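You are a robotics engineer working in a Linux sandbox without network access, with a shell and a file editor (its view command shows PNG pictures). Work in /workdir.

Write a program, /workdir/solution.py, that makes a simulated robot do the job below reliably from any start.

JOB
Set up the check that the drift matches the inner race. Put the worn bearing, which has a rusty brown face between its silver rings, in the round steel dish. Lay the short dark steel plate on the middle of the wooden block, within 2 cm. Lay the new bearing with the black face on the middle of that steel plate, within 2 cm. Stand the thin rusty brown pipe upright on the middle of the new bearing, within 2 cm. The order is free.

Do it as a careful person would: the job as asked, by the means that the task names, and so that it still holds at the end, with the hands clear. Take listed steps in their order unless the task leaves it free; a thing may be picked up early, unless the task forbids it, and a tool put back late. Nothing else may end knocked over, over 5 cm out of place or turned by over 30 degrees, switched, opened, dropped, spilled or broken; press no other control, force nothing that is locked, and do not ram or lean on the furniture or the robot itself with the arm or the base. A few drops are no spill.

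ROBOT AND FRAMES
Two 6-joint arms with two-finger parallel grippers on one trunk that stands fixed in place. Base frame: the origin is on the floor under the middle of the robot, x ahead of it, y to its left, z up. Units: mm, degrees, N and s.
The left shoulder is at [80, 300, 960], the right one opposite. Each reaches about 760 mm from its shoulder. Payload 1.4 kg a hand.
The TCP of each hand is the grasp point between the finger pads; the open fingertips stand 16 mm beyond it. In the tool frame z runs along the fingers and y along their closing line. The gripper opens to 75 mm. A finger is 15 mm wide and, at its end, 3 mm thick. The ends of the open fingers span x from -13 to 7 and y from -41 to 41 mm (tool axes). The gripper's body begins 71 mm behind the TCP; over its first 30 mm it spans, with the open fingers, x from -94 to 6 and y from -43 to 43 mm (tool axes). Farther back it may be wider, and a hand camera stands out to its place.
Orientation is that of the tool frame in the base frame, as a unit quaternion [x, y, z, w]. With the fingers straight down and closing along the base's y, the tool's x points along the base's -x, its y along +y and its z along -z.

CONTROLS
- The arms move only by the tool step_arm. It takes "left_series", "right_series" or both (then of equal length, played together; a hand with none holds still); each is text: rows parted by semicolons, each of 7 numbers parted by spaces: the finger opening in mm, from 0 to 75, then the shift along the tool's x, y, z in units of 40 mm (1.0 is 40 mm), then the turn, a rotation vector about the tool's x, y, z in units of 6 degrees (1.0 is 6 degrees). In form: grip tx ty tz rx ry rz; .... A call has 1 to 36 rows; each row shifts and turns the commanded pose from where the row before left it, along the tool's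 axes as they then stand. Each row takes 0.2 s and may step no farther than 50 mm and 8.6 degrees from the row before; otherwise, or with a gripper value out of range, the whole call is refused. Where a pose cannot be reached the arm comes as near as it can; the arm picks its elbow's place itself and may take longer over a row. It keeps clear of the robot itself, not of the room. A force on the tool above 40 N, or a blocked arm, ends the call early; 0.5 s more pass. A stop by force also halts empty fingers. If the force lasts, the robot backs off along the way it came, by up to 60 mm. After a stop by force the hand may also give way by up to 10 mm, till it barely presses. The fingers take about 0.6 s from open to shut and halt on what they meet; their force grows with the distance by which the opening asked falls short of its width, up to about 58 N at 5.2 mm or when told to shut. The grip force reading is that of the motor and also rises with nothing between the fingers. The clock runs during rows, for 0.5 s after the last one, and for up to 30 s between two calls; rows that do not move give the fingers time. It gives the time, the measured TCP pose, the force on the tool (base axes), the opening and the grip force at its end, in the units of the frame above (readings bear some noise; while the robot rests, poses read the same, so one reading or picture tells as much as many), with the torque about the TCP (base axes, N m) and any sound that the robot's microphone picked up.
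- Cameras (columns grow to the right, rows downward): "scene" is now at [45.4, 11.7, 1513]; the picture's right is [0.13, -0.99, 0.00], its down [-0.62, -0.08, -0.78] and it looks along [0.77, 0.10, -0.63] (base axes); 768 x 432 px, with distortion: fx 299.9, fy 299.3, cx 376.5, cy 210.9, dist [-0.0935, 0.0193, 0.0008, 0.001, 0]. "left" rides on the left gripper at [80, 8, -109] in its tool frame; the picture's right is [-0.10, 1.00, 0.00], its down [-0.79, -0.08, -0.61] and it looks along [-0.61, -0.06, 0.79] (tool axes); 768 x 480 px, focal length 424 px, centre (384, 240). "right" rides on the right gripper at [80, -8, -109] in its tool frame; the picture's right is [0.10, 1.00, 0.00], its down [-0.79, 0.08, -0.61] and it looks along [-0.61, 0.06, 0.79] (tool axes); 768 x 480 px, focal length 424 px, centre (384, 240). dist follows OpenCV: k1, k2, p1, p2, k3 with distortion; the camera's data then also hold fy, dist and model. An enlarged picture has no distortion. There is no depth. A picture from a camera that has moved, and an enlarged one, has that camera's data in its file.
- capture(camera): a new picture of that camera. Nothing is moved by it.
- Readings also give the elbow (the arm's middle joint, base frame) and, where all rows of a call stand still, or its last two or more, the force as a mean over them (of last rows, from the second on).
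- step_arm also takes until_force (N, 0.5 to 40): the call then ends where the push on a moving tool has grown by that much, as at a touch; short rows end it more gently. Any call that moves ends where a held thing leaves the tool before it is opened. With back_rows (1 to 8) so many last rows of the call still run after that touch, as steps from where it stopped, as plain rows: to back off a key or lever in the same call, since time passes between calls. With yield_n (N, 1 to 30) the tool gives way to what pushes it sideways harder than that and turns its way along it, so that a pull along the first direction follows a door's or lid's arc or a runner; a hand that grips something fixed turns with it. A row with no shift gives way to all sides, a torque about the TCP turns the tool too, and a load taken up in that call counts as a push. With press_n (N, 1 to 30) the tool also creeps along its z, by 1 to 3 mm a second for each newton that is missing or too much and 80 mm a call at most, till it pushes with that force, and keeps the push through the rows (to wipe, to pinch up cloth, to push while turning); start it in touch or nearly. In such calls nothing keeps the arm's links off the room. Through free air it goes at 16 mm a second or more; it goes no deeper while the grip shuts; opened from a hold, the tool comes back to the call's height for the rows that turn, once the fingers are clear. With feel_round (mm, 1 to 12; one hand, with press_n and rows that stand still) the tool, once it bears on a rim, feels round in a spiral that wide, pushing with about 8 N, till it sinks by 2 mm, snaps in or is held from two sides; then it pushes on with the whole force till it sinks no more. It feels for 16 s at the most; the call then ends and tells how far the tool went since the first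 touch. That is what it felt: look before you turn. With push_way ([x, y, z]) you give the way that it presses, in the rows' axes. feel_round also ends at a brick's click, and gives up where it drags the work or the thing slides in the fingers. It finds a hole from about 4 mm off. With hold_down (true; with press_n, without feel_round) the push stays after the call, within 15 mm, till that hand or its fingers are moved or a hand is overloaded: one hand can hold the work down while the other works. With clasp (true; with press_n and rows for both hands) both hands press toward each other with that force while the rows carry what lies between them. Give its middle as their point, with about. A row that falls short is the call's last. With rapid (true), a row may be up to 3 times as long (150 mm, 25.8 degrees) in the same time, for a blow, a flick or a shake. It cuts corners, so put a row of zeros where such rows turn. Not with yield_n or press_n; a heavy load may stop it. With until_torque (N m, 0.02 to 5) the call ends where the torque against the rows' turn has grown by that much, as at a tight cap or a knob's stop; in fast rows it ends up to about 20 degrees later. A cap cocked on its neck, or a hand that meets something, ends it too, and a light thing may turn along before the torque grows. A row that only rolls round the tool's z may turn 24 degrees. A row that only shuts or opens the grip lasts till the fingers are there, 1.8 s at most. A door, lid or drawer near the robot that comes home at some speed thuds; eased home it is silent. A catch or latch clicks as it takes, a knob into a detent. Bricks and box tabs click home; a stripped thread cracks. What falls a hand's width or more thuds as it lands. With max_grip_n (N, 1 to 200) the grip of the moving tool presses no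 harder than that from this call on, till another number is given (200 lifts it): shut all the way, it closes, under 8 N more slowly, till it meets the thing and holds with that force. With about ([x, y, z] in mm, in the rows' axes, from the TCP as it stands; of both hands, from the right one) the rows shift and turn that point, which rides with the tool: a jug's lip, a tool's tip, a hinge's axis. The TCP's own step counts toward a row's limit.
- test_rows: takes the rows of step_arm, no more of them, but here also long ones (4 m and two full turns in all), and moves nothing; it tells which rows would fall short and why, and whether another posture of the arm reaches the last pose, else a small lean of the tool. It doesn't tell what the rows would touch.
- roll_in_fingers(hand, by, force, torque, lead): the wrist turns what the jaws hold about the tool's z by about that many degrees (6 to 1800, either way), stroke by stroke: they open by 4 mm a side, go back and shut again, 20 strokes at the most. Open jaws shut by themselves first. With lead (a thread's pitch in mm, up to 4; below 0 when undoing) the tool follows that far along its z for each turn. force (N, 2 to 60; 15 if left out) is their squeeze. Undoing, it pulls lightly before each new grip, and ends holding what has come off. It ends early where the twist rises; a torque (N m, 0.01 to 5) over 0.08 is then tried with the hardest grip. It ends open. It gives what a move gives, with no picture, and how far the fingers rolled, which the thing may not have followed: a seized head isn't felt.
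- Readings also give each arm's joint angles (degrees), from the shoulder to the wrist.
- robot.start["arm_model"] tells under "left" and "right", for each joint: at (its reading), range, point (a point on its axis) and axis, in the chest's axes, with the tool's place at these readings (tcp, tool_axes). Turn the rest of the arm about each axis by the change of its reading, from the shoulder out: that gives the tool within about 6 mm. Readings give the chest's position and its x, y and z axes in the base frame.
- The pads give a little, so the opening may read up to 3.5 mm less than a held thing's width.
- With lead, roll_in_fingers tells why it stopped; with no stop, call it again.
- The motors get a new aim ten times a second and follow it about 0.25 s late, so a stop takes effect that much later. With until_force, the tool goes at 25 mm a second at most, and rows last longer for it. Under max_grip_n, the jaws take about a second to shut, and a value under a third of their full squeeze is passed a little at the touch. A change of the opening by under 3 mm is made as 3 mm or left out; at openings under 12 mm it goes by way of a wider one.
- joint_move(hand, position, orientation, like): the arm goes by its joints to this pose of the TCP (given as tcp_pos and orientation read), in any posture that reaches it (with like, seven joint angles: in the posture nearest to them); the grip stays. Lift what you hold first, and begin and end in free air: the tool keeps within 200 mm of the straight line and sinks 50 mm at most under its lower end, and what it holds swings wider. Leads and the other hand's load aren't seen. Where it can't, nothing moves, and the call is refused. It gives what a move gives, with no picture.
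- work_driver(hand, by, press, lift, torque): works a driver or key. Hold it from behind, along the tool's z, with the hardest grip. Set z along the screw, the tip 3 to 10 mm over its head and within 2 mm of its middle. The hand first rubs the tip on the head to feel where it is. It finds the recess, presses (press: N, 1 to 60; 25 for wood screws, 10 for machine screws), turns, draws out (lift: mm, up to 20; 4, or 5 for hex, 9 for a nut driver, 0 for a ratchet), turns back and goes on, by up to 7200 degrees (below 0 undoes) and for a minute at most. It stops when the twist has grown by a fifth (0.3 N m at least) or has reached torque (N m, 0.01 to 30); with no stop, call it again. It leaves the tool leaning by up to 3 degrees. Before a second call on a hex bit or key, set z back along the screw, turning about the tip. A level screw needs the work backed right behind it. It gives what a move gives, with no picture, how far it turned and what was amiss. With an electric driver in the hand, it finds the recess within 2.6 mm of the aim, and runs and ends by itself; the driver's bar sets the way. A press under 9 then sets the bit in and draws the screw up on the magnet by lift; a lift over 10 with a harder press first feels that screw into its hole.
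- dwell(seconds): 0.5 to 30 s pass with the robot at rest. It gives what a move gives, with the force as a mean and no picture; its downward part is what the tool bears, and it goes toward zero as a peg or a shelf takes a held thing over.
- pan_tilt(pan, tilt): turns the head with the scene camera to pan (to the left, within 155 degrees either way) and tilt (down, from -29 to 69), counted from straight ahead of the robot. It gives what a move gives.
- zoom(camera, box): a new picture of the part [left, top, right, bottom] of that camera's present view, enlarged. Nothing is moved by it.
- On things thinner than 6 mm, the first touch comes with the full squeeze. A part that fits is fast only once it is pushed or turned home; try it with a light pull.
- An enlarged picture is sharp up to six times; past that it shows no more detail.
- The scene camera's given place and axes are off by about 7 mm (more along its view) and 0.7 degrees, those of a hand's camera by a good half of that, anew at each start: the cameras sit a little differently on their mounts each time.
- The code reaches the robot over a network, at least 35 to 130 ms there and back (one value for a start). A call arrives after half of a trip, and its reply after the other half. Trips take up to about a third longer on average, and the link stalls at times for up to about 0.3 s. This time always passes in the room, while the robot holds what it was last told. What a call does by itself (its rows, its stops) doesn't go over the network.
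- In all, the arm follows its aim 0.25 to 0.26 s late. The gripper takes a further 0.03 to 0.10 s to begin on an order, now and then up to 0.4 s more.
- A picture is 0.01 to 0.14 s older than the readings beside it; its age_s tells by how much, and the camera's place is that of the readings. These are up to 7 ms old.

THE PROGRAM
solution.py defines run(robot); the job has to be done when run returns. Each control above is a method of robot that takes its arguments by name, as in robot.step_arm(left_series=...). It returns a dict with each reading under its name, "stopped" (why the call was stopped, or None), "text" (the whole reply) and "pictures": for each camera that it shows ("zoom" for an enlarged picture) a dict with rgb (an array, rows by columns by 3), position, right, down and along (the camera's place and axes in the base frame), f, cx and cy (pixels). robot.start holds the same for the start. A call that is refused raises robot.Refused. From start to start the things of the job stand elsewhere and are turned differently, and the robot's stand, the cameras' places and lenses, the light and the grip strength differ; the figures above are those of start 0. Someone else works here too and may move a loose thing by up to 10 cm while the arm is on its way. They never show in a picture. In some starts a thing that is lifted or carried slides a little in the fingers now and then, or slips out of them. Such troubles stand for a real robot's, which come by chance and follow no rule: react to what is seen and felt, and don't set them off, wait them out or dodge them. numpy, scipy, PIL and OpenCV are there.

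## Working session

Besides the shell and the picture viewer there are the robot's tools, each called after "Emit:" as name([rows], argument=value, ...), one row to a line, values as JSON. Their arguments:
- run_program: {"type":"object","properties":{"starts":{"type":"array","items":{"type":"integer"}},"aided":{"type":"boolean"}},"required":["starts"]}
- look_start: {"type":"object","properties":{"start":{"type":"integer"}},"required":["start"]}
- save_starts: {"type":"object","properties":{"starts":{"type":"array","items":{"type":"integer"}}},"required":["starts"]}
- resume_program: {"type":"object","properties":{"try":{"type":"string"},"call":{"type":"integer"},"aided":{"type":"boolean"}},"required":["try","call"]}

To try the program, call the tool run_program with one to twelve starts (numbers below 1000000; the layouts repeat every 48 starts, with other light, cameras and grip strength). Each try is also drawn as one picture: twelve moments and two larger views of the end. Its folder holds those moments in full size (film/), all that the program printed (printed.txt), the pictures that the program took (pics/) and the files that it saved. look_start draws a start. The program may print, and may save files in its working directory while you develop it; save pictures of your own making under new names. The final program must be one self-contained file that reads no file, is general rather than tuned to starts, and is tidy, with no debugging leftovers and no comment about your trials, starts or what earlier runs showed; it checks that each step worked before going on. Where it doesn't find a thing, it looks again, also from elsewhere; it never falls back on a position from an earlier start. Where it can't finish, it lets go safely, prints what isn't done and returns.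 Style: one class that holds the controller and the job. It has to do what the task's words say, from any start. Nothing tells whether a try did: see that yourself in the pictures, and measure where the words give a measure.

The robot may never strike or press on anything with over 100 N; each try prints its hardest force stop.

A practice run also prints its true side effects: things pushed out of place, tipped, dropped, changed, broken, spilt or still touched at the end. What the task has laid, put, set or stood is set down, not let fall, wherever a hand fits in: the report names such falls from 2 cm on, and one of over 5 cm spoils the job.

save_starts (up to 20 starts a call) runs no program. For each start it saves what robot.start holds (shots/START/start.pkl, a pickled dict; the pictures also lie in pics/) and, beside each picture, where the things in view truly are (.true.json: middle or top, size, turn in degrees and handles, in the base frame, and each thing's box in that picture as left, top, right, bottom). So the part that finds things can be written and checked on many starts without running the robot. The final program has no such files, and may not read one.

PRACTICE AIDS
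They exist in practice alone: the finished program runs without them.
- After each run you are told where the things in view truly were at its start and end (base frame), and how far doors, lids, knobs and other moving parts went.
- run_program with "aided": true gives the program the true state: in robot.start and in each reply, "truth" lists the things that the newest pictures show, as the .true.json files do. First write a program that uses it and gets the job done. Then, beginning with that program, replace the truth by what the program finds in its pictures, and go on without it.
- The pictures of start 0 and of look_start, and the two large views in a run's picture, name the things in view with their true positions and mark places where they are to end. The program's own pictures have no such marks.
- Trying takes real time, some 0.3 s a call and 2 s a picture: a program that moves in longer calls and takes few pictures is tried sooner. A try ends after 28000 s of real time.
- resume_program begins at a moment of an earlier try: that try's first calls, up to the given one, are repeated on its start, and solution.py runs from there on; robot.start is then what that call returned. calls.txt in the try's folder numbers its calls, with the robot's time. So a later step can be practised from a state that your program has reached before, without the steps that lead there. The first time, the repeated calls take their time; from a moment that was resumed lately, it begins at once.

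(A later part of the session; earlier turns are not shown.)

Emit:
run_program(starts=[235,236,237,238,239,240,241,242,243,244,245,246])

```text
start 235: the program ran to its end; ended at 393 s after 233 calls; force stops 0; side effects: none; picture: runs/048_start235/film.png
truly, at the start (base frame, mm): worn bearing middle [644.0, 216.0, 866.0], turned 57.0 degrees; dish top [581.0, 341.0, 874.0], turned -177.0 degrees; short press plate middle [507.0, -31.0, 866.0], turned -90.0 degrees; hardwood block top [620.0, 77.0, 898.0], turned -90.0 degrees; new bearing middle [562.0, 199.0, 866.0], turned -115.0 degrees; steel drift pipe middle [524.0, -176.0, 872.0], turned -85.0 degrees; steel parts dish middle [581.0, 341.0, 881.0], turned -177.0 degrees; new bearing inner race middle [562.0, 199.0, 866.0], turned to 0.0 degrees (shut 0.0, open 360.0); worn bearing inner race middle [644.0, 216.0, 866.0], turned to 0.0 degrees (shut 0.0, open 360.0); hardwood block middle [620.0, 77.0, 879.0], turned -90.0 degrees
truly, at the end (base frame, mm): worn bearing middle [585.0, 337.0, 880.0], turned 61.0 degrees; dish top [581.0, 341.0, 874.0], turned -177.0 degrees; short press plate middle [620.0, 75.0, 904.0], turned -20.0 degrees; hardwood block top [620.0, 77.0, 898.0], turned -90.0 degrees; new bearing middle [621.0, 74.0, 916.0], turned -124.0 degrees; steel drift pipe middle [622.0, 71.0, 990.0], turned 50.0 degrees; steel parts dish middle [581.0, 341.0, 881.0], turned -177.0 degrees; worn bearing inner race middle [585.0, 337.0, 880.0], turned to 0.0 degrees (shut 0.0, open 360.0); housing screw middle [715.0, -640.0, 864.0], turned -10.0 degrees; long nut driver middle [748.0, 487.0, 871.0], turned -90.0 degrees; housing screw middle [723.0, -675.0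, 864.0], turned -1.0 degrees; housing screw middle [715.0, -710.0, 864.0], turned 8.0 degrees
truly, parts that move: new bearing inner race turns from 0 (shut) to 360 (open) degrees: 0 at the start, -1 to 8.5 on the way, 5.9 at the end; worn bearing inner race turns from 0 (shut) to 360 (open) degrees: 0 at the start, 0 to 0 on the way, 0 at the end; repair kit box lid turns from 0 (shut) to 150 (open) degrees: -0 at the start, -0 to -0 on the way, -0 at the end; shaft seal box lid turns from 0 (shut) to 150 (open) degrees: -0 at the start, -0 to -0 on the way, -0 at the end; front puller jaw turns from -6 (shut) to 28 (open) degrees: -0.3 at the start, -0.3 to -0.3 on the way, -0.3 at the end; upper puller jaw turns from -6 (shut) to 28 (open) degrees: 21 at the start, 21 to 21 on the way, 21 at the end; puller spindle slides from -60 (shut) to 2 (open) mm: 0 at the start, 0 to 0 on the way, 0 at the end; bearing box lid turns from 0 (shut) to 150 (open) degrees: -0 at the start, -0 to -0 on the way, -0 at the end

start 236: the program ran to its end; ended at 480 s after 222 calls; force stops 0; side effects: none; picture: runs/048_start236/film.png
truly, at the start (base frame, mm): worn bearing middle [635.0, 52.0, 866.0], turned -46.0 degrees; dish top [589.0, 256.0, 874.0], turned 62.0 degrees; short press plate middle [524.0, -92.0, 866.0], turned -90.0 degrees; hardwood block top [620.0, -75.0, 898.0], turned -90.0 degrees; new bearing middle [550.0, 46.0, 866.0], turned -76.0 degrees; steel drift pipe middle [524.0, -326.0, 872.0], turned -85.0 degrees; steel parts dish middle [589.0, 256.0, 881.0], turned 62.0 degrees; new bearing inner race middle [550.0, 46.0, 866.0], turned to 0.0 degrees (shut 0.0, open 360.0); hardwood block middle [620.0, -75.0,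 879.0], turned -90.0 degrees; worn bearing inner race middle [635.0, 52.0, 866.0], turned to 0.0 degrees (shut 0.0, open 360.0); long nut driver middle [748.0, 337.0, 871.0], turned -90.0 degrees
truly, at the end (base frame, mm): worn bearing middle [596.0, 254.0, 880.0], turned -23.0 degrees; dish top [589.0, 256.0, 874.0], turned 62.0 degrees; short press plate middle [622.0, -74.0, 904.0], turned -160.0 degrees; hardwood block top [620.0, -75.0, 898.0], turned -90.0 degrees; new bearing middle [619.0, -76.0, 916.0], turned -97.0 degrees; steel drift pipe middle [616.0, -74.0, 990.0], turned 29.0 degrees; steel parts dish middle [589.0, 256.0, 881.0], turned 62.0 degrees; worn bearing inner race middle [596.0, 254.0, 880.0], turned to 0.0 degrees (shut 0.0, open 360.0); long nut driver middle [748.0, 337.0, 871.0], turned -90.0 degrees
truly, parts that move: new bearing inner race turns from 0 (shut) to 360 (open) degrees: 0 at the start, 0 to 0 on the way, -0 at the end; worn bearing inner race turns from 0 (shut) to 360 (open) degrees: 0 at the start, 0 to 0 on the way, 0 at the end; repair kit box lid turns from 0 (shut) to 150 (open) degrees: -0 at the start, -0 to -0 on the way, -0 at the end; front puller jaw turns from -6 (shut) to 28 (open) degrees: -0.3 at the start, -0.3 to -0.3 on the way, -0.3 at the end; upper puller jaw turns from -6 (shut) to 28 (open) degrees: 21 at the start, 21 to 21 on the way, 21 at the end; puller spindle slides from -60 (shut) to 2 (open) mm: 0 at the start, 0 to 0 on the way, 0 at the end
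Looking again: the new isn't seen where it was.

start 237: the program ran to its end; ended at 376 s after 204 calls; force stops 0; side effects: none; picture: runs/048_start237/film.png
truly, at the start (base frame, mm): worn bearing middle [641.0, 94.0, 866.0], turned -59.0 degrees; dish top [609.0, 338.0, 874.0], turned -24.0 degrees; short press plate middle [513.0, 82.0, 866.0], turned -90.0 degrees; hardwood block top [620.0, -32.0, 898.0], turned -90.0 degrees; new bearing middle [571.0, 95.0, 866.0], turned 165.0 degrees; steel drift pipe middle [524.0, -276.0, 872.0], turned -85.0 degrees; steel parts dish middle [609.0, 338.0, 881.0], turned -24.0 degrees; new bearing inner race middle [571.0, 95.0, 866.0], turned to 0.0 degrees (shut 0.0, open 360.0); worn bearing inner race middle [641.0, 94.0, 866.0], turned to 0.0 degrees (shut 0.0, open 360.0); hardwood block middle [620.0, -32.0, 879.0], turned -90.0 degrees; long nut driver middle [748.0, 387.0, 871.0], turned -90.0 degrees
truly, at the end (base frame, mm): worn bearing middle [612.0, 341.0, 880.0], turned -40.0 degrees; dish top [609.0, 338.0, 874.0], turned -24.0 degrees; short press plate middle [620.0, -33.0, 904.0], turned -150.0 degrees; hardwood block top [620.0, -32.0, 898.0], turned -90.0 degrees; new bearing middle [619.0, -35.0, 916.0], turned 156.0 degrees; steel drift pipe middle [620.0, -34.0, 990.0], turned 47.0 degrees; worn bearing inner race middle [612.0, 341.0, 880.0], turned to -0.0 degrees (shut 0.0, open 360.0); steel parts dish middle [609.0, 338.0, 881.0], turned -24.0 degrees; long nut driver middle [748.0, 387.0, 871.0], turned -90.0 degrees
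truly, parts that move: new bearing inner race turns from 0 (shut) to 360 (open) degrees: 0 at the start, 0 to 1.5 on the way, 1.5 at the end; worn bearing inner race turns from 0 (shut) to 360 (open) degrees: 0 at the start, 0 to 0 on the way, -0 at the end; shaft seal box lid turns from 0 (shut) to 150 (open) degrees: -0 at the start, -0 to -0 on the way, -0 at the end; repair kit box lid turns from 0 (shut) to 150 (open) degrees: -0 at the start, -0 to -0 on the way, -0 at the end; front puller jaw turns from -6 (shut) to 28 (open) degrees: -0.3 at the start, -0.3 to -0.3 on the way, -0.3 at the end

start 238: the program ran to its end; ended at 698 s after 313 calls; force stops 0; side effects: none; picture: runs/048_start238/film.png
truly, at the start (base frame, mm): worn bearing middle [691.0, 4.0, 866.0], turned -52.0 degrees; dish top [644.0, 252.0, 874.0], turned -39.0 degrees; short press plate middle [547.0, -134.0, 866.0], turned -90.0 degrees; hardwood block top [670.0, -123.0, 898.0], turned -90.0 degrees; new bearing middle [606.0, 13.0, 866.0], turned 131.0 degrees; steel drift pipe middle [574.0, -226.0, 872.0], turned -85.0 degrees; steel parts dish middle [644.0, 252.0, 881.0], turned -39.0 degrees; hardwood block middle [670.0, -123.0, 879.0], turned -90.0 degrees; new bearing inner race middle [606.0, 13.0, 866.0], turned to 0.0 degrees (shut 0.0, open 360.0); worn bearing inner race middle [691.0, 4.0, 866.0], turned to 0.0 degrees (shut 0.0, open 360.0); long nut driver middle [798.0, 437.0, 871.0], turned -90.0 degrees
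truly, at the end (base frame, mm): worn bearing middle [647.0, 254.0, 880.0], turned -32.0 degrees; dish top [644.0, 252.0, 874.0], turned -39.0 degrees; short press plate middle [678.0, -120.0, 904.0], turned -160.0 degrees; hardwood block top [670.0, -123.0, 898.0], turned -90.0 degrees; new bearing middle [678.0, -118.0, 916.0], turned 119.0 degrees; steel drift pipe middle [815.0, 100.0, 873.0], turned -105.0 degrees; worn bearing inner race middle [647.0, 254.0, 880.0], turned to -5.3 degrees (shut 0.0, open 360.0); steel parts dish middle [644.0, 252.0, 881.0], turned -39.0 degrees
truly, parts that move: new bearing inner race turns from 0 (shut) to 360 (open) degrees: 0 at the start, -0.8 to 0 on the way, -0.2 at the end; worn bearing inner race turns from 0 (shut) to 360 (open) degrees: 0 at the start, -5.4 to 0 on the way, -5.3 at the end; front puller jaw turns from -6 (shut) to 28 (open) degrees: -0.3 at the start, -0.3 to -0.3 on the way, -0.3 at the end
Not done: the pipe isn't seen in its place on the new.

start 239: the program ran to its end; ended at 515 s after 275 calls; force stops 0; side effects: none; picture: runs/048_start239/film.png
truly, at the start (base frame, mm): worn bearing middle [638.0, -44.0, 866.0], turned -135.0 degrees; dish top [571.0, 93.0, 874.0], turned 1.0 degrees; short press plate middle [524.0, -137.0, 866.0], turned -90.0 degrees; hardwood block top [620.0, -172.0, 898.0], turned -90.0 degrees; new bearing middle [570.0, -52.0, 866.0], turned -90.0 degrees; steel drift pipe middle [524.0, -276.0, 872.0], turned -85.0 degrees; hardwood block middle [620.0, -172.0, 879.0], turned -90.0 degrees; steel parts dish middle [571.0, 93.0, 881.0], turned 1.0 degrees; new bearing inner race middle [570.0, -52.0, 866.0], turned to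 0.0 degrees (shut 0.0, open 360.0); worn bearing inner race middle [638.0, -44.0, 866.0], turned to 0.0 degrees (shut 0.0, open 360.0); long nut driver middle [748.0, 387.0, 871.0], turned -90.0 degrees
truly, at the end (base frame, mm): worn bearing middle [572.0, 86.0, 880.0], turned -146.0 degrees; dish top [571.0, 93.0, 874.0], turned 1.0 degrees; short press plate middle [619.0, -171.0, 904.0], turned -169.0 degrees; hardwood block top [620.0, -172.0, 898.0], turned -90.0 degrees; new bearing middle [621.0, -174.0, 916.0], turned -111.0 degrees; steel drift pipe middle [623.0, -175.0, 990.0], turned 22.0 degrees; long nut driver middle [748.0, 387.0, 871.0], turned -90.0 degrees; new bearing inner race middle [621.0, -174.0, 916.0], turned to 0.4 degrees (shut 0.0, open 360.0)
truly, parts that move: new bearing inner race turns from 0 (shut) to 360 (open) degrees: 0 at the start, 0 to 0.6 on the way, 0.4 at the end; worn bearing inner race turns from 0 (shut) to 360 (open) degrees: 0 at the start, 0 to 0 on the way, 0 at the end; front puller jaw turns from -6 (shut) to 28 (open) degrees: -0.3 at the start, -0.3 to -0.3 on the way, -0.3 at the end
Looking again: the right arm was stopped: stopped in row 6 (right hand): the held thing left the tool; the commanded pose is now the measured one.
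Looking again: the right arm was stopped: stopped in row 6 (right hand): the held thing left the tool; the commanded pose is now the measured one.
Looking again: the right arm was stopped: stopped in row 5 (right hand): the held thing left the tool; the commanded pose is now the measured one.

start 240: the program ran to its end; ended at 401 s after 213 calls; force stops 0; side effects: none; picture: runs/048_start240/film.png
truly, at the start (base frame, mm): worn bearing middle [656.0, 27.0, 866.0], turned -128.0 degrees; dish top [609.0, 263.0, 874.0], turned 113.0 degrees; short press plate middle [514.0, 19.0, 866.0], turned -90.0 degrees; hardwood block top [620.0, -84.0, 898.0], turned -90.0 degrees; new bearing middle [595.0, 30.0, 866.0], turned -179.0 degrees; steel drift pipe middle [524.0, -226.0, 872.0], turned -85.0 degrees; steel parts dish middle [609.0, 263.0, 881.0], turned 113.0 degrees; hardwood block middle [620.0, -84.0, 879.0], turned -90.0 degrees; new bearing inner race middle [595.0, 30.0, 866.0], turned to 0.0 degrees (shut 0.0, open 360.0); worn bearing inner race middle [656.0, 27.0, 866.0], turned to 0.0 degrees (shut 0.0, open 360.0); long nut driver middle [748.0, 437.0, 871.0], turned -90.0 degrees
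truly, at the end (base frame, mm): worn bearing middle [605.0, 265.0, 880.0], turned -109.0 degrees; dish top [609.0, 263.0, 874.0], turned 113.0 degrees; short press plate middle [620.0, -86.0, 904.0], turned -149.0 degrees; hardwood block top [620.0, -84.0, 898.0], turned -90.0 degrees; new bearing middle [623.0, -88.0, 916.0], turned -170.0 degrees; steel drift pipe middle [619.0, -86.0, 990.0], turned 103.0 degrees; worn bearing inner race middle [605.0, 265.0, 880.0], turned to 0.0 degrees (shut 0.0, open 360.0); steel parts dish middle [609.0, 263.0, 881.0], turned 113.0 degrees; long nut driver middle [748.0, 437.0, 871.0], turned -90.0 degrees; housing screw middle [715.0, -690.0, 864.0], turned -10.0 degrees
truly, parts that move: new bearing inner race turns from 0 (shut) to 360 (open) degrees: 0 at the start, -0.1 to 1.3 on the way, 1.2 at the end; worn bearing inner race turns from 0 (shut) to 360 (open) degrees: 0 at the start, 0 to 0 on the way, 0 at the end
Looking again: the pipe isn't seen where it was.

start 241: the program ran to its end; ended at 408 s after 212 calls; force stops 0; side effects: none; picture: runs/048_start241/film.png
truly, at the start (base frame, mm): worn bearing middle [646.0, 23.0, 866.0], turned -179.0 degrees; dish top [586.0, 183.0, 874.0], turned 171.0 degrees; short press plate middle [512.0, 29.0, 866.0], turned -90.0 degrees; hardwood block top [620.0, -84.0, 898.0], turned -90.0 degrees; new bearing middle [580.0, 13.0, 866.0], turned -2.0 degrees; steel drift pipe middle [524.0, -226.0, 872.0], turned -85.0 degrees; steel parts dish middle [586.0, 183.0, 881.0], turned 171.0 degrees; hardwood block middle [620.0, -84.0, 879.0], turned -90.0 degrees; new bearing inner race middle [580.0, 13.0, 866.0], turned to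 0.0 degrees (shut 0.0, open 360.0); worn bearing inner race middle [646.0, 23.0, 866.0], turned to 0.0 degrees (shut 0.0, open 360.0); long nut driver middle [748.0, 437.0, 871.0], turned -90.0 degrees
truly, at the end (base frame, mm): worn bearing middle [579.0, 189.0, 880.0], turned -169.0 degrees; dish top [586.0, 183.0, 874.0], turned 171.0 degrees; short press plate middle [619.0, -83.0, 904.0], turned -159.0 degrees; hardwood block top [620.0, -84.0, 898.0], turned -90.0 degrees; new bearing middle [622.0, -84.0, 916.0], turned 14.0 degrees; steel drift pipe middle [624.0, -83.0, 990.0], turned 27.0 degrees; worn bearing inner race middle [579.0, 189.0, 880.0], turned to 0.0 degrees (shut 0.0, open 360.0); steel parts dish middle [586.0, 183.0, 881.0], turned 171.0 degrees; long nut driver middle [748.0, 437.0, 871.0], turned -90.0 degrees; housing screw middle [715.0, -690.0, 864.0], turned -10.0 degrees
truly, parts that move: new bearing inner race turns from 0 (shut) to 360 (open) degrees: 0 at the start, -2.6 to 0 on the way, -1.4 at the end; worn bearing inner race turns from 0 (shut) to 360 (open) degrees: 0 at the start, 0 to 0 on the way, 0 at the end; front puller jaw turns from -6 (shut) to 28 (open) degrees: -0.3 at the start, -0.3 to -0.3 on the way, -0.3 at the end
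Looking again: the left arm was stopped: stopped in row 6 (left hand): the held thing left the tool; the commanded pose is now the measured one.

start 242: the program ran to its end; ended at 572 s after 255 calls; force stops 0; side effects: none; picture: runs/048_start242/film.png
truly, at the start (base frame, mm): worn bearing middle [604.0, 85.0, 866.0], turned -65.0 degrees; dish top [571.0, 286.0, 874.0], turned 98.0 degrees; short press plate middle [507.0, -116.0, 866.0], turned -90.0 degrees; hardwood block top [589.0, -50.0, 898.0], turned -90.0 degrees; new bearing middle [530.0, 67.0, 866.0], turned 95.0 degrees; steel drift pipe middle [524.0, -226.0, 872.0], turned -85.0 degrees; steel parts dish middle [571.0, 286.0, 881.0], turned 98.0 degrees; new bearing inner race middle [530.0, 67.0, 866.0], turned to 0.0 degrees (shut 0.0, open 360.0); worn bearing inner race middle [604.0, 85.0, 866.0], turned to 0.0 degrees (shut 0.0, open 360.0); hardwood block middle [589.0, -50.0, 879.0], turned -90.0 degrees; long nut driver middle [748.0, 437.0, 871.0], turned -90.0 degrees
truly, at the end (base frame, mm): worn bearing middle [578.0, 289.0, 880.0], turned -46.0 degrees; dish top [571.0, 286.0, 874.0], turned 98.0 degrees; short press plate middle [591.0, -47.0, 904.0], turned -149.0 degrees; hardwood block top [589.0, -50.0, 898.0], turned -90.0 degrees; new bearing middle [593.0, -49.0, 916.0], turned 86.0 degrees; steel drift pipe middle [605.0, -137.0, 897.0], turned -5.0 degrees; worn bearing inner race middle [578.0, 289.0, 880.0], turned to 0.0 degrees (shut 0.0, open 360.0); steel parts dish middle [571.0, 286.0, 881.0], turned 98.0 degrees; long nut driver middle [748.0, 437.0, 871.0], turned -90.0 degrees; housing screw middle [715.0, -690.0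, 864.0], turned -10.0 degrees
truly, parts that move: new bearing inner race turns from 0 (shut) to 360 (open) degrees: 0 at the start, 0 to 0.2 on the way, 0.2 at the end; worn bearing inner race turns from 0 (shut) to 360 (open) degrees: 0 at the start, 0 to 0 on the way, 0 at the end; front puller jaw turns from -6 (shut) to 28 (open) degrees: -0.3 at the start, -0.3 to -0.3 on the way, -0.3 at the end
Looking again: the pipe isn't seen where it was.
Looking again: the pipe isn't seen where it was.
Looking again: the pipe isn't seen where it was.
Looking again: the pipe isn't seen where it was.
Looking again: the pipe isn't seen where it was.
Looking again: the pipe isn't seen where it was.
Looking again: the pipe isn't seen where it was.
Not done: the pipe isn't seen in its place on the new.

start 243: the program ran to its end; ended at 448 s after 220 calls; force stops 0; side effects: none; picture: runs/048_start243/film.png
truly, at the start (base frame, mm): worn bearing middle [636.0, 65.0, 866.0], turned -112.0 degrees; dish top [581.0, 225.0, 874.0], turned -46.0 degrees; short press plate middle [494.0, -92.0, 866.0], turned -90.0 degrees; hardwood block top [620.0, -90.0, 898.0], turned -90.0 degrees; new bearing middle [572.0, 45.0, 866.0], turned 13.0 degrees; steel drift pipe middle [524.0, -226.0, 872.0], turned -85.0 degrees; steel parts dish middle [581.0, 225.0, 881.0], turned -46.0 degrees; hardwood block middle [620.0, -90.0, 879.0], turned -90.0 degrees; new bearing inner race middle [572.0, 45.0, 866.0], turned to 0.0 degrees (shut 0.0, open 360.0); worn bearing inner race middle [636.0, 65.0, 866.0], turned to 0.0 degrees (shut 0.0, open 360.0); long nut driver middle [748.0, 437.0, 871.0], turned -90.0 degrees
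truly, at the end (base frame, mm): worn bearing middle [588.0, 225.0, 880.0], turned -103.0 degrees; dish top [581.0, 225.0, 874.0], turned -46.0 degrees; short press plate middle [620.0, -87.0, 904.0], turned -149.0 degrees; hardwood block top [620.0, -90.0, 898.0], turned -90.0 degrees; new bearing middle [620.0, -90.0, 916.0], turned -7.0 degrees; steel drift pipe middle [620.0, -89.0, 990.0], turned 29.0 degrees; steel parts dish middle [581.0, 225.0, 881.0], turned -46.0 degrees; worn bearing inner race middle [588.0, 225.0, 880.0], turned to 0.0 degrees (shut 0.0, open 360.0); long nut driver middle [748.0, 437.0, 871.0], turned -90.0 degrees; housing screw middle [715.0, -690.0, 864.0], turned -10.0 degrees
truly, parts that move: new bearing inner race turns from 0 (shut) to 360 (open) degrees: 0 at the start, 0 to 0 on the way, -0 at the end; worn bearing inner race turns from 0 (shut) to 360 (open) degrees: 0 at the start, 0 to 0 on the way, 0 at the end; front puller jaw turns from -6 (shut) to 28 (open) degrees: -0.3 at the start, -0.3 to -0.3 on the way, -0.3 at the end
Looking again: the right arm was stopped: stopped in row 6 (right hand): the held thing left the tool; the commanded pose is now the measured one.

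start 244: the program ran to its end; ended at 367 s after 191 calls; force stops 0; side effects: none; picture: runs/048_start244/film.png
truly, at the start (base frame, mm): worn bearing middle [612.0, 53.0, 866.0], turned -112.0 degrees; dish top [573.0, 188.0, 874.0], turned -83.0 degrees; short press plate middle [509.0, -39.0, 866.0], turned -90.0 degrees; hardwood block top [589.0, -50.0, 898.0], turned -90.0 degrees; new bearing middle [530.0, 69.0, 866.0], turned -87.0 degrees; steel drift pipe middle [524.0, -226.0, 872.0], turned -85.0 degrees; steel parts dish middle [573.0, 188.0, 881.0], turned -83.0 degrees; new bearing inner race middle [530.0, 69.0, 866.0], turned to 0.0 degrees (shut 0.0, open 360.0); hardwood block middle [589.0, -50.0, 879.0], turned -90.0 degrees; worn bearing inner race middle [612.0, 53.0, 866.0], turned to 0.0 degrees (shut 0.0, open 360.0); long nut driver middle [748.0, 437.0, 871.0], turned -90.0 degrees
truly, at the end (base frame, mm): worn bearing middle [571.0, 191.0, 880.0], turned -63.0 degrees; dish top [573.0, 188.0, 874.0], turned -83.0 degrees; short press plate middle [588.0, -50.0, 904.0], turned -40.0 degrees; hardwood block top [589.0, -50.0, 898.0], turned -90.0 degrees; new bearing middle [588.0, -51.0, 916.0], turned -108.0 degrees; steel drift pipe middle [588.0, -52.0, 990.0], turned 40.0 degrees; worn bearing inner race middle [571.0, 191.0, 880.0], turned to 0.0 degrees (shut 0.0, open 360.0); steel parts dish middle [573.0, 188.0, 881.0], turned -83.0 degrees; long nut driver middle [748.0, 437.0, 871.0], turned -90.0 degrees; housing screw middle [715.0, -690.0, 864.0], turned -10.0 degrees
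truly, parts that move: new bearing inner race turns from 0 (shut) to 360 (open) degrees: 0 at the start, -0.6 to 0 on the way, -0.6 at the end; worn bearing inner race turns from 0 (shut) to 360 (open) degrees: 0 at the start, 0 to 0 on the way, 0 at the end; front puller jaw turns from -6 (shut) to 28 (open) degrees: -0.3 at the start, -0.3 to -0.3 on the way, -0.3 at the end

start 245: the program ran to its end; ended at 366 s after 198 calls; force stops 0; side effects: none; picture: runs/048_start245/film.png
truly, at the start (base frame, mm): worn bearing middle [661.0, 78.0, 866.0], turned -149.0 degrees; dish top [617.0, 282.0, 874.0], turned 51.0 degrees; short press plate middle [534.0, -187.0, 866.0], turned -90.0 degrees; hardwood block top [620.0, -41.0, 898.0], turned -90.0 degrees; new bearing middle [583.0, 95.0, 866.0], turned 106.0 degrees; steel drift pipe middle [524.0, -276.0, 872.0], turned -85.0 degrees; steel parts dish middle [617.0, 282.0, 881.0], turned 51.0 degrees; new bearing inner race middle [583.0, 95.0, 866.0], turned to 0.0 degrees (shut 0.0, open 360.0); hardwood block middle [620.0, -41.0, 879.0], turned -90.0 degrees; worn bearing inner race middle [661.0, 78.0, 866.0], turned to 0.0 degrees (shut 0.0, open 360.0); long nut driver middle [748.0, 387.0, 871.0], turned -90.0 degrees
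truly, at the end (base frame, mm): worn bearing middle [624.0, 284.0, 880.0], turned -129.0 degrees; dish top [617.0, 282.0, 874.0], turned 51.0 degrees; short press plate middle [619.0, -42.0, 904.0], turned -150.0 degrees; hardwood block top [620.0, -41.0, 898.0], turned -90.0 degrees; new bearing middle [619.0, -43.0, 916.0], turned 89.0 degrees; steel drift pipe middle [620.0, -43.0, 990.0], turned 58.0 degrees; steel parts dish middle [617.0, 282.0, 881.0], turned 51.0 degrees; worn bearing inner race middle [624.0, 284.0, 880.0], turned to 0.0 degrees (shut 0.0, open 360.0); long nut driver middle [748.0, 387.0, 871.0], turned -90.0 degrees
truly, parts that move: new bearing inner race turns from 0 (shut) to 360 (open) degrees: 0 at the start, -0.1 to 0.2 on the way, -0.1 at the end; worn bearing inner race turns from 0 (shut) to 360 (open) degrees: 0 at the start, 0 to 0 on the way, 0 at the end; repair kit box lid turns from 0 (shut) to 150 (open) degrees: -0 at the start, -0 to -0 on the way, -0 at the end; shaft seal box lid turns from 0 (shut) to 150 (open) degrees: -0 at the start, -0 to -0 on the way, -0 at the end; front puller jaw turns from -6 (shut) to 28 (open) degrees: -0.3 at the start, -0.3 to -0.3 on the way, -0.3 at the end; upper puller jaw turns from -6 (shut) to 28 (open) degrees: 21 at the start, 21 to 21 on the way, 21 at the end; puller spindle slides from -60 (shut) to 2 (open) mm: 0 at the start, 0 to 0 on the way, 0 at the end

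start 246: the program ran to its end; ended at 615 s after 317 calls; force stops 0; side effects: none; picture: runs/048_start246/film.png
truly, at the start (base frame, mm): worn bearing middle [699.0, 203.0, 866.0], turned 59.0 degrees; short press plate middle [544.0, -1.0, 866.0], turned -90.0 degrees; hardwood block top [670.0, 75.0, 898.0], turned -90.0 degrees; new bearing middle [622.0, 215.0, 866.0], turned 4.0 degrees; steel drift pipe middle [574.0, -176.0, 872.0], turned -85.0 degrees; new bearing inner race middle [622.0, 215.0, 866.0], turned to 0.0 degrees (shut 0.0, open 360.0); steel parts dish middle [639.0, 399.0, 881.0], turned -77.0 degrees; worn bearing inner race middle [699.0, 203.0, 866.0], turned to 0.0 degrees (shut 0.0, open 360.0); hardwood block middle [670.0, 75.0, 879.0], turned -90.0 degrees
truly, at the end (base frame, mm): worn bearing middle [638.0, 398.0, 880.0], turned 84.0 degrees; dish top [639.0, 399.0, 874.0], turned -77.0 degrees; short press plate middle [672.0, 72.0, 904.0], turned -21.0 degrees; hardwood block top [670.0, 75.0, 898.0], turned -90.0 degrees; new bearing middle [674.0, 71.0, 916.0], turned -6.0 degrees; steel drift pipe middle [673.0, 74.0, 990.0], turned 74.0 degrees; worn bearing inner race middle [638.0, 398.0, 880.0], turned to -0.0 degrees (shut 0.0, open 360.0); steel parts dish middle [639.0, 399.0, 881.0], turned -77.0 degrees
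truly, parts that move: new bearing inner race turns from 0 (shut) to 360 (open) degrees: 0 at the start, -3.5 to 0.3 on the way, -1.6 at the end; worn bearing inner race turns from 0 (shut) to 360 (open) degrees: 0 at the start, 0 to 0 on the way, -0 at the end; shaft seal box lid turns from 0 (shut) to 150 (open) degrees: -0 at the start, -0 to -0 on the way, -0 at the end; repair kit box lid turns from 0 (shut) to 150 (open) degrees: -0 at the start, -0 to -0 on the way, -0 at the end; front puller jaw turns from -6 (shut) to 28 (open) degrees: -0.3 at the start, -0.3 to -0.3 on the way, -0.3 at the end; puller screw turns from -14400 (shut) to 480 (open) degrees: -0 at the start, -0 to -0 on the way, -0 at the end; upper puller jaw turns from -6 (shut) to 28 (open) degrees: 21 at the start, 21 to 21 on the way, 21 at the end; bearing box lid turns from 0 (shut) to 150 (open) degrees: -0 at the start, -0 to -0 on the way, -0 at the end
Looking again: the right arm was stopped: stopped in row 6 (right hand): the held thing left the tool; the commanded pose is now the measured one.
Looking again: the right hand has no way to go on with the pipe.
Looking again: the new isn't seen where it was.
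Looking again: the new isn't seen where it was.
```

View /workdir/runs/048_start238/film.png

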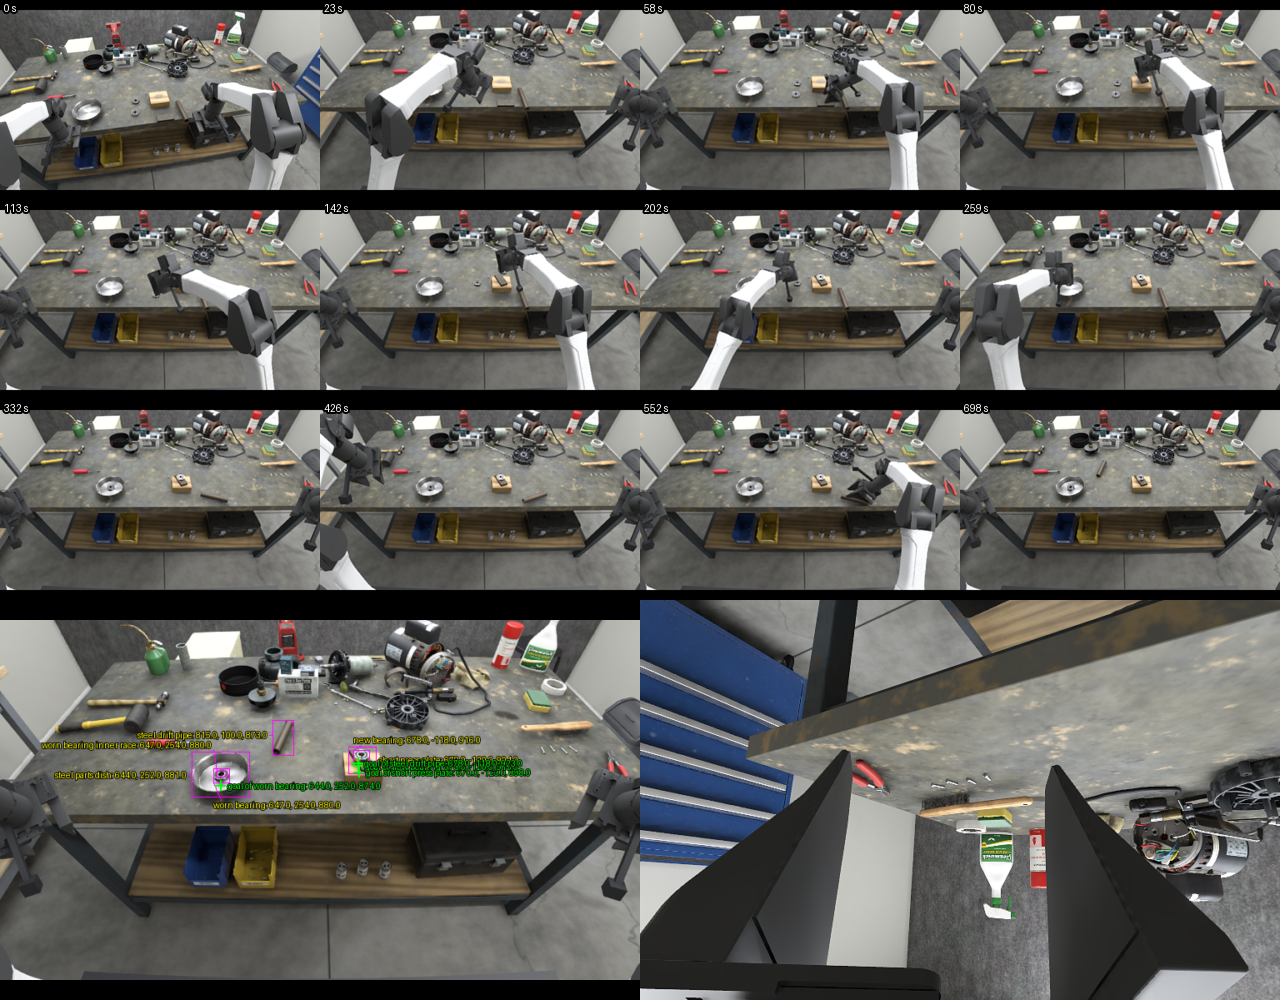

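```bash
cd /workdir; ls runs/048_start238 runs/048_start238/pics | head -150; cat runs/048_start238/calls.txt | cut -c1-150 | tail -130
```

```text
runs/048_start238:
calls.txt
film
film.png
pics
printed.txt
solution.py

runs/048_start238/pics:
000_left.json
000_left.png
000_right.json
000_right.png
000_scene.json
000_scene.png
007_scene.json
007_scene.png
008_zoom.json
008_zoom.png
009_zoom.json
009_zoom.png
010_zoom.json
010_zoom.png
011_zoom.json
011_zoom.png
012_zoom.json
012_zoom.png
014_zoom.json
014_zoom.png
017_left.json
017_left.png
021_right.json
021_right.png
026_right.json
026_right.png
030_right.json
030_right.png
042_right.json
042_right.png
044_right.json
044_right.png
052_right.json
052_right.png
065_zoom.json
065_zoom.png
066_zoom.json
066_zoom.png
067_zoom.json
067_zoom.png
068_zoom.json
068_zoom.png
071_right.json
071_right.png
077_right.json
077_right.png
092_right.json
092_right.png
094_right.json
094_right.png
099_right.json
099_right.png
113_zoom.json
113_zoom.png
114_zoom.json
114_zoom.png
115_zoom.json
115_zoom.png
116_zoom.json
116_zoom.png
119_left.json
119_left.png
122_left.json
122_left.png
135_zoom.json
135_zoom.png
136_zoom.json
136_zoom.png
137_zoom.json
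137_zoom.png
138_zoom.json
138_zoom.png
141_left.json
141_left.png
146_left.json
146_left.png
155_left.json
155_left.png
157_left.json
157_left.png
170_zoom.json
170_zoom.png
171_zoom.json
171_zoom.png
172_zoom.json
172_zoom.png
173_zoom.json
173_zoom.png
175_right.json
175_right.png
180_right.json
180_right.png
188_right.json
188_right.png
198_zoom.json
198_zoom.png
199_zoom.json
199_zoom.png
200_zoom.json
200_zoom.png
202_zoom.json
202_zoom.png
204_right.json
204_right.png
207_right.json
207_right.png
223_right.json
223_right.png
236_zoom.json
236_zoom.png
237_zoom.json
237_zoom.png
238_zoom.json
238_zoom.png
240_zoom.json
240_zoom.png
243_left.json
243_left.png
245_left.json
245_left.png
248_right.json
248_right.png
250_right.json
250_right.png
253_zoom.json
253_zoom.png
254_zoom.json
254_zoom.png
258_right.json
258_right.png
261_right.json
261_right.png
271_right.json
271_right.png
283_zoom.json
283_zoom.png
284_zoom.json
284_zoom.png
285_zoom.json
285_zoom.png
286_zoom.json
184 354.0 s step_arm
185 355.6 s step_arm
186 356.8 s step_arm
187 358.0 s step_arm
188 360.0 s step_arm
189 361.8 s step_arm
190 363.3 s step_arm
191 363.4 s capture
192 366.4 s step_arm
193 368.0 s step_arm
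194 369.5 s step_arm
195 371.4 s step_arm
196 372.6 s step_arm
197 373.6 s step_arm
198 374.8 s step_arm
199 376.9 s step_arm
200 378.5 s step_arm
201 386.3 s step_arm
202 387.3 s step_arm
203 387.3 s zoom
204 387.4 s zoom
205 393.0 s zoom
206 393.1 s zoom
207 425.9 s step_arm
208 426.0 s capture
209 430.8 s step_arm
210 430.9 s capture
211 438.2 s step_arm
212 440.9 s step_arm
213 441.0 s capture
214 444.8 s step_arm
215 444.9 s capture
216 450.9 s step_arm
217 456.4 s zoom
218 456.6 s zoom
219 494.3 s step_arm
220 495.6 s step_arm
221 495.7 s capture
222 499.6 s step_arm
223 500.4 s step_arm
224 500.4 s capture
225 502.3 s step_arm
226 503.1 s step_arm
227 505.0 s step_arm
228 505.9 s step_arm
229 507.3 s step_arm
230 508.6 s step_arm
231 509.8 s step_arm
232 511.8 s step_arm
233 513.6 s step_arm
234 513.6 s capture
235 516.9 s step_arm
236 518.4 s step_arm
237 519.6 s step_arm
238 521.8 s step_arm
239 523.0 s step_arm
240 524.2 s step_arm
241 525.5 s step_arm
242 527.7 s step_arm
243 529.2 s step_arm
244 535.4 s step_arm
245 535.5 s zoom
246 535.6 s zoom
247 541.3 s zoom
248 541.5 s zoom
249 548.0 s step_arm
250 548.0 s capture
251 552.5 s step_arm
252 553.6 s step_arm
253 553.6 s capture
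254 555.8 s step_arm
255 556.5 s step_arm
256 558.1 s step_arm
257 559.1 s step_arm
258 559.9 s step_arm
259 560.6 s step_arm
260 561.4 s step_arm
261 562.2 s step_arm
262 563.5 s step_arm
263 564.7 s step_arm
264 565.9 s step_arm
265 567.7 s step_arm
266 569.4 s step_arm
267 571.0 s step_arm
268 571.0 s capture
269 579.1 s step_arm
270 580.1 s step_arm
271 580.1 s capture
272 584.3 s step_arm
273 586.1 s step_arm
274 587.1 s step_arm
275 587.9 s step_arm
276 593.9 s step_arm
277 593.9 s capture
278 595.5 s capture
279 596.0 s zoom
280 597.9 s step_arm
281 598.8 s step_arm
282 599.8 s step_arm
283 599.9 s capture
284 600.4 s zoom
285 602.0 s step_arm
286 604.0 s step_arm
287 605.6 s step_arm
288 606.8 s step_arm
289 606.8 s capture
290 607.3 s zoom
291 609.7 s step_arm
292 611.3 s step_arm
293 612.6 s step_arm
294 615.8 s step_arm
295 618.0 s step_arm
296 623.8 s step_arm
297 629.5 s step_arm
298 629.6 s zoom
299 629.7 s zoom
300 634.8 s zoom
301 635.0 s zoom
302 667.9 s step_arm
303 668.0 s capture
304 672.8 s step_arm
305 672.8 s capture
306 680.2 s step_arm
307 682.9 s step_arm
308 683.0 s capture
309 687.0 s step_arm
310 687.0 s capture
311 693.0 s step_arm
312 698.3 s zoom
313 698.4 s zoom
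```

```bash
cd /workdir; ls runs/048_start238/pics | grep png | tail -32; ls runs/048_start238/film; cat mont.py; cat src/z_dev.py; cat rs.sh; cat mk.sh; cat ex.sh
```

```text
248_right.png
250_right.png
253_zoom.png
254_zoom.png
258_right.png
261_right.png
271_right.png
283_zoom.png
284_zoom.png
285_zoom.png
286_zoom.png
288_right.png
292_right.png
307_right.png
310_right.png
317_left.png
318_right.png
319_zoom.png
323_right.png
324_zoom.png
329_right.png
330_zoom.png
339_zoom.png
340_zoom.png
341_zoom.png
342_zoom.png
345_left.png
347_left.png
350_right.png
352_right.png
354_zoom.png
355_zoom.png
00_0s.png
01_23s.png
02_58s.png
03_80s.png
04_113s.png
05_142s.png
06_202s.png
07_259s.png
08_332s.png
09_426s.png
10_552s.png
11_698s.png
import sys
from PIL import Image
out=sys.argv[1]; cols=int(sys.argv[2]); sc=float(sys.argv[3]); fs=sys.argv[4:]
from PIL import ImageDraw
ims=[Image.open(f).convert('RGB') for f in fs]
ims=[m.resize((int(m.width*sc),int(m.height*sc)),Image.LANCZOS) if sc!=1 else m for m in ims]
w=max(m.width for m in ims); h=max(m.height for m in ims)
W=Image.new('RGB',(w*cols,h*((len(ims)+cols-1)//cols)))
for i,m in enumerate(ims):
    ImageDraw.Draw(m).text((2,2),'/'.join(fs[i].replace('/pics','').split('/')[-2:]),fill=(255,255,0))
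    W.paste(m,((i%cols)*w,(i//cols)*h))
W.save(out)


import pickle, time, traceback
np.set_printoptions(precision=1, suppress=True, linewidth=200)
TN={'worn bearing':'worn','new bearing':'new','short press plate':'plate','hardwood block':'block','steel drift pipe':'pipe','steel parts dish':'dish'}
def draw(J,im,view,name,P,col=(0,255,0)):
    eye=-P[:3,3]@P[:3,:3]
    if name in ROUND:
        sp=J.turn('Z',J.heading(eye)); P=P@J.pose(sp); eye=eye@sp
    pl,w,*ns=J.outline(name); f=np.maximum(*[eye@n.T-(pl*n).sum(1) for n in ns])>0
    for a,b in zip(J.pixels(view,J.apply(P,pl-.15*w))[f],J.pixels(view,J.apply(P,pl+.15*w))[f]):
        if np.abs(a).max()<3000 and np.abs(b).max()<3000: cv2.line(im,tuple(np.int32(a*16)),tuple(np.int32(b*16)),col,1,cv2.LINE_AA,4)
class Spy:
    def __init__(s,robot): s.r=robot; s.start=robot.start; s.Refused=robot.Refused; s.n=0; s.truth={}
    def __getattr__(s,k):
        def f(**kw):
            s.n+=1; r=getattr(s.r,k)(**kw)
            for a in r.get('truth') or []:
                if a['name'] in TN and 'centre' in a: s.truth[TN[a['name']]]=(s.n,np.array(a['centre']),a['yaw'],a['tilt'])
            return r
        return f
class Dev(DriftCheck):
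    def __init__(s,robot):
        s.f=open('log.txt','w'); s.k=0; s.recs=[]; super().__init__(Spy(robot))
    def log(s,*a): print('%3d %5.1f'%(s.robot.n,s.now['clock']),*a,file=s.f,flush=True)
    def tr(s,n):
        t=s.robot.truth.get(n)
        return '' if t is None or s.robot.n-t[0]>1 else 'TRUE %s y%.0f t%.1f'%t[1:]
    def save(s,view,tag,extra=(),skip=None):
        im=(view.rgb*(.7+.3*view.seen[...,None])).astype(np.uint8)
        for n,P in s.things.items():
            if n!=skip: draw(s,im,view,n,np.linalg.inv(view.pose)@P)
        for n,P in extra: draw(s,im,view,n,P,(0,255,255))
        s.k+=1; cv2.imwrite('d%03d_%s.jpg'%(s.robot.n,tag),im[:,:,::-1])
    def note(s,what,*a):
        rv=lambda R: Rotation.from_matrix(R).as_rotvec(degrees=True)
        if what=='found': s.fm=getattr(s,'fm',{}); s.fm[a[0]]=a[1]
        elif what=='survey':
            s.log('survey edge',s.edge,' '.join('%s %.2f %s'%(n,s.fm.get(n,0),s.place(n).round().astype(int) if n in s.things else 'MISSING') for n in NAMES))
            for i,v in enumerate(a[0]): s.save(v,'survey%d'%i)
        elif what=='located':
            arm,view,t,c=a; s.log('  located',t,'%.2f'%c,'tw',rv(arm.twist),'sh',arm.shift,'q',s.joints(arm).round().astype(int))
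            s.save(view,'loc_'+t,[(arm.held,np.linalg.inv(view.mount)@arm.hold)] if arm.held else (),arm.held)
        elif what=='hold':
            arm,views,st,c,pv=a; H=s.nudged(arm.hold,st,pv); s.log('  hold' if len(views)<2 else '  SIDE',arm.held,'%.2f'%c,'step',st,'at',H[:3,3],'gap',s.now[arm.hand+'_finger_gap'],s.tr(arm.held))
            for i,view in enumerate(views): s.save(view,'hold%d_'%i+arm.held,[(arm.held,np.linalg.inv(view.pose)@s.true_pose(arm)@H)],arm.held)
            if len(views)>1: pickle.dump(dict(views=[dict(rgb=v.rgb.astype(np.uint8),seen=v.seen.astype(np.uint8),pose=v.pose,f=v.f,centre=v.centre) for v in views],tool=s.true_pose(arm),hold=arm.hold,things=s.things,truth=s.robot.truth),open('side%03d.pkl'%s.robot.n,'wb'))
        elif what in('closing','hover'):
            arm,tool=a; P=s.true_pose(arm); s.log(' ',what,'err',(P-tool)[:3,3],rv(P[:3,:3]@tool[:3,:3].T),'F',s.now[arm.hand+'_contact_force'],'q',s.joints(arm).round().astype(int))
        elif what=='touch':
            arm=a[0]; P=s.true_pose(arm)@(arm.hold if arm.held else np.eye(4)); s.log('  touch asked %.0f gone %.1f above %.1f'%(a[1],a[2],s.true_pose(arm)[2,3]-a[3]),'thing',P[:3,3],'z',P[:2,2]*57.3,'Fz',s.now[arm.hand+'_contact_force'][2])
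        elif what=='released':
            arm=a[0]; P=s.true_pose(arm)@arm.hold; s.log(' ',what,'thing',P[:3,3],'z',P[:3,2]*57.3,'F',s.now[arm.hand+'_contact_force'])
        elif what=='stands':
            arm,foot,ax,A=a; T=s.robot.truth; s.log('  stands foot',foot,'tilt',ax[:2]*57.3,'mid',(foot+67.5*ax)[:2],'q',s.joints(arm).round().astype(int),*(('TRUE mid',((T['pipe'][1]-T['new'][1])@A)[:2],'t',T['pipe'][3]) if 'pipe' in T and 'new' in T else ()))
        elif what=='move':
            m=a[0]; s.log('MOVE',m.name,m.arm.hand,'%.0f'%m.cost,('DRAG',m.shift) if hasattr(m,'shift') else 'goal' if m.spot is None else ('via',m.spot[:2,3],s.heading(m.spot[:3,2 if m.name=='pipe' else 0]).round()))
        elif what=='settle':
            if sum(a[0][1:])>22: s.log('  settle',np.array(a[0]))
        elif what=='tumbled':
            if a[1]>.35: s.log('  tumbled',a[0],'%.2f'%a[1],a[2],a[3]*57)
        else: s.log(what,*a)
def run(robot):
    J=Dev(robot); t=time.time()
    import builtins
    global print
    print=lambda *a,**k: builtins.print(*a,**k) if k else (builtins.print(*a),J.log('PRINT',*a))
    try: J.run()
    except Exception: J.log(traceback.format_exc()); builtins.print(traceback.format_exc()[-600:])
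    J.log('end real %.0f'%(time.time()-t))
#!/bin/sh
# rs.sh "python lines run on J before J.run()" : build a resume version
cd /workdir && (cat src/[a-f]_*.py; sed -e '/^def run(robot):/,$d' src/z_dev.py; grep '^MODEL' src/x_base.py; cat <<EOT
def run(robot):
    import builtins
    st=dict(robot.start); st['arm_model']=MODEL
    st['pictures']={h:robot.capture(camera=h)['pictures'][h] for h in HANDS}
    class R:
        start=st; Refused=robot.Refused
        def __getattr__(s,k): return getattr(robot,k)
    J=Dev(R())
    global print
    print=lambda *a,**k: builtins.print(*a,**k) if k else (builtins.print(*a),J.log('PRINT',*a))
    $1
    try: J.run()
    except Exception: J.log(traceback.format_exc()); builtins.print(traceback.format_exc()[-600:])
EOT
) > solution.py && python3 -c "import solution"
cd /workdir && cat src/[a-f]_*.py src/z_dev.py > solution.py && python3 -m pyflakes solution.py 2>/dev/null; python3 -c "import solution"
#!/bin/sh
# ex.sh file : resume build that runs go(J) from file
cd /workdir && sh rs.sh "J.moves['pipe']=2; J.run=lambda: go(J)" && cat $1 >> solution.py && python3 -c "import solution"
```

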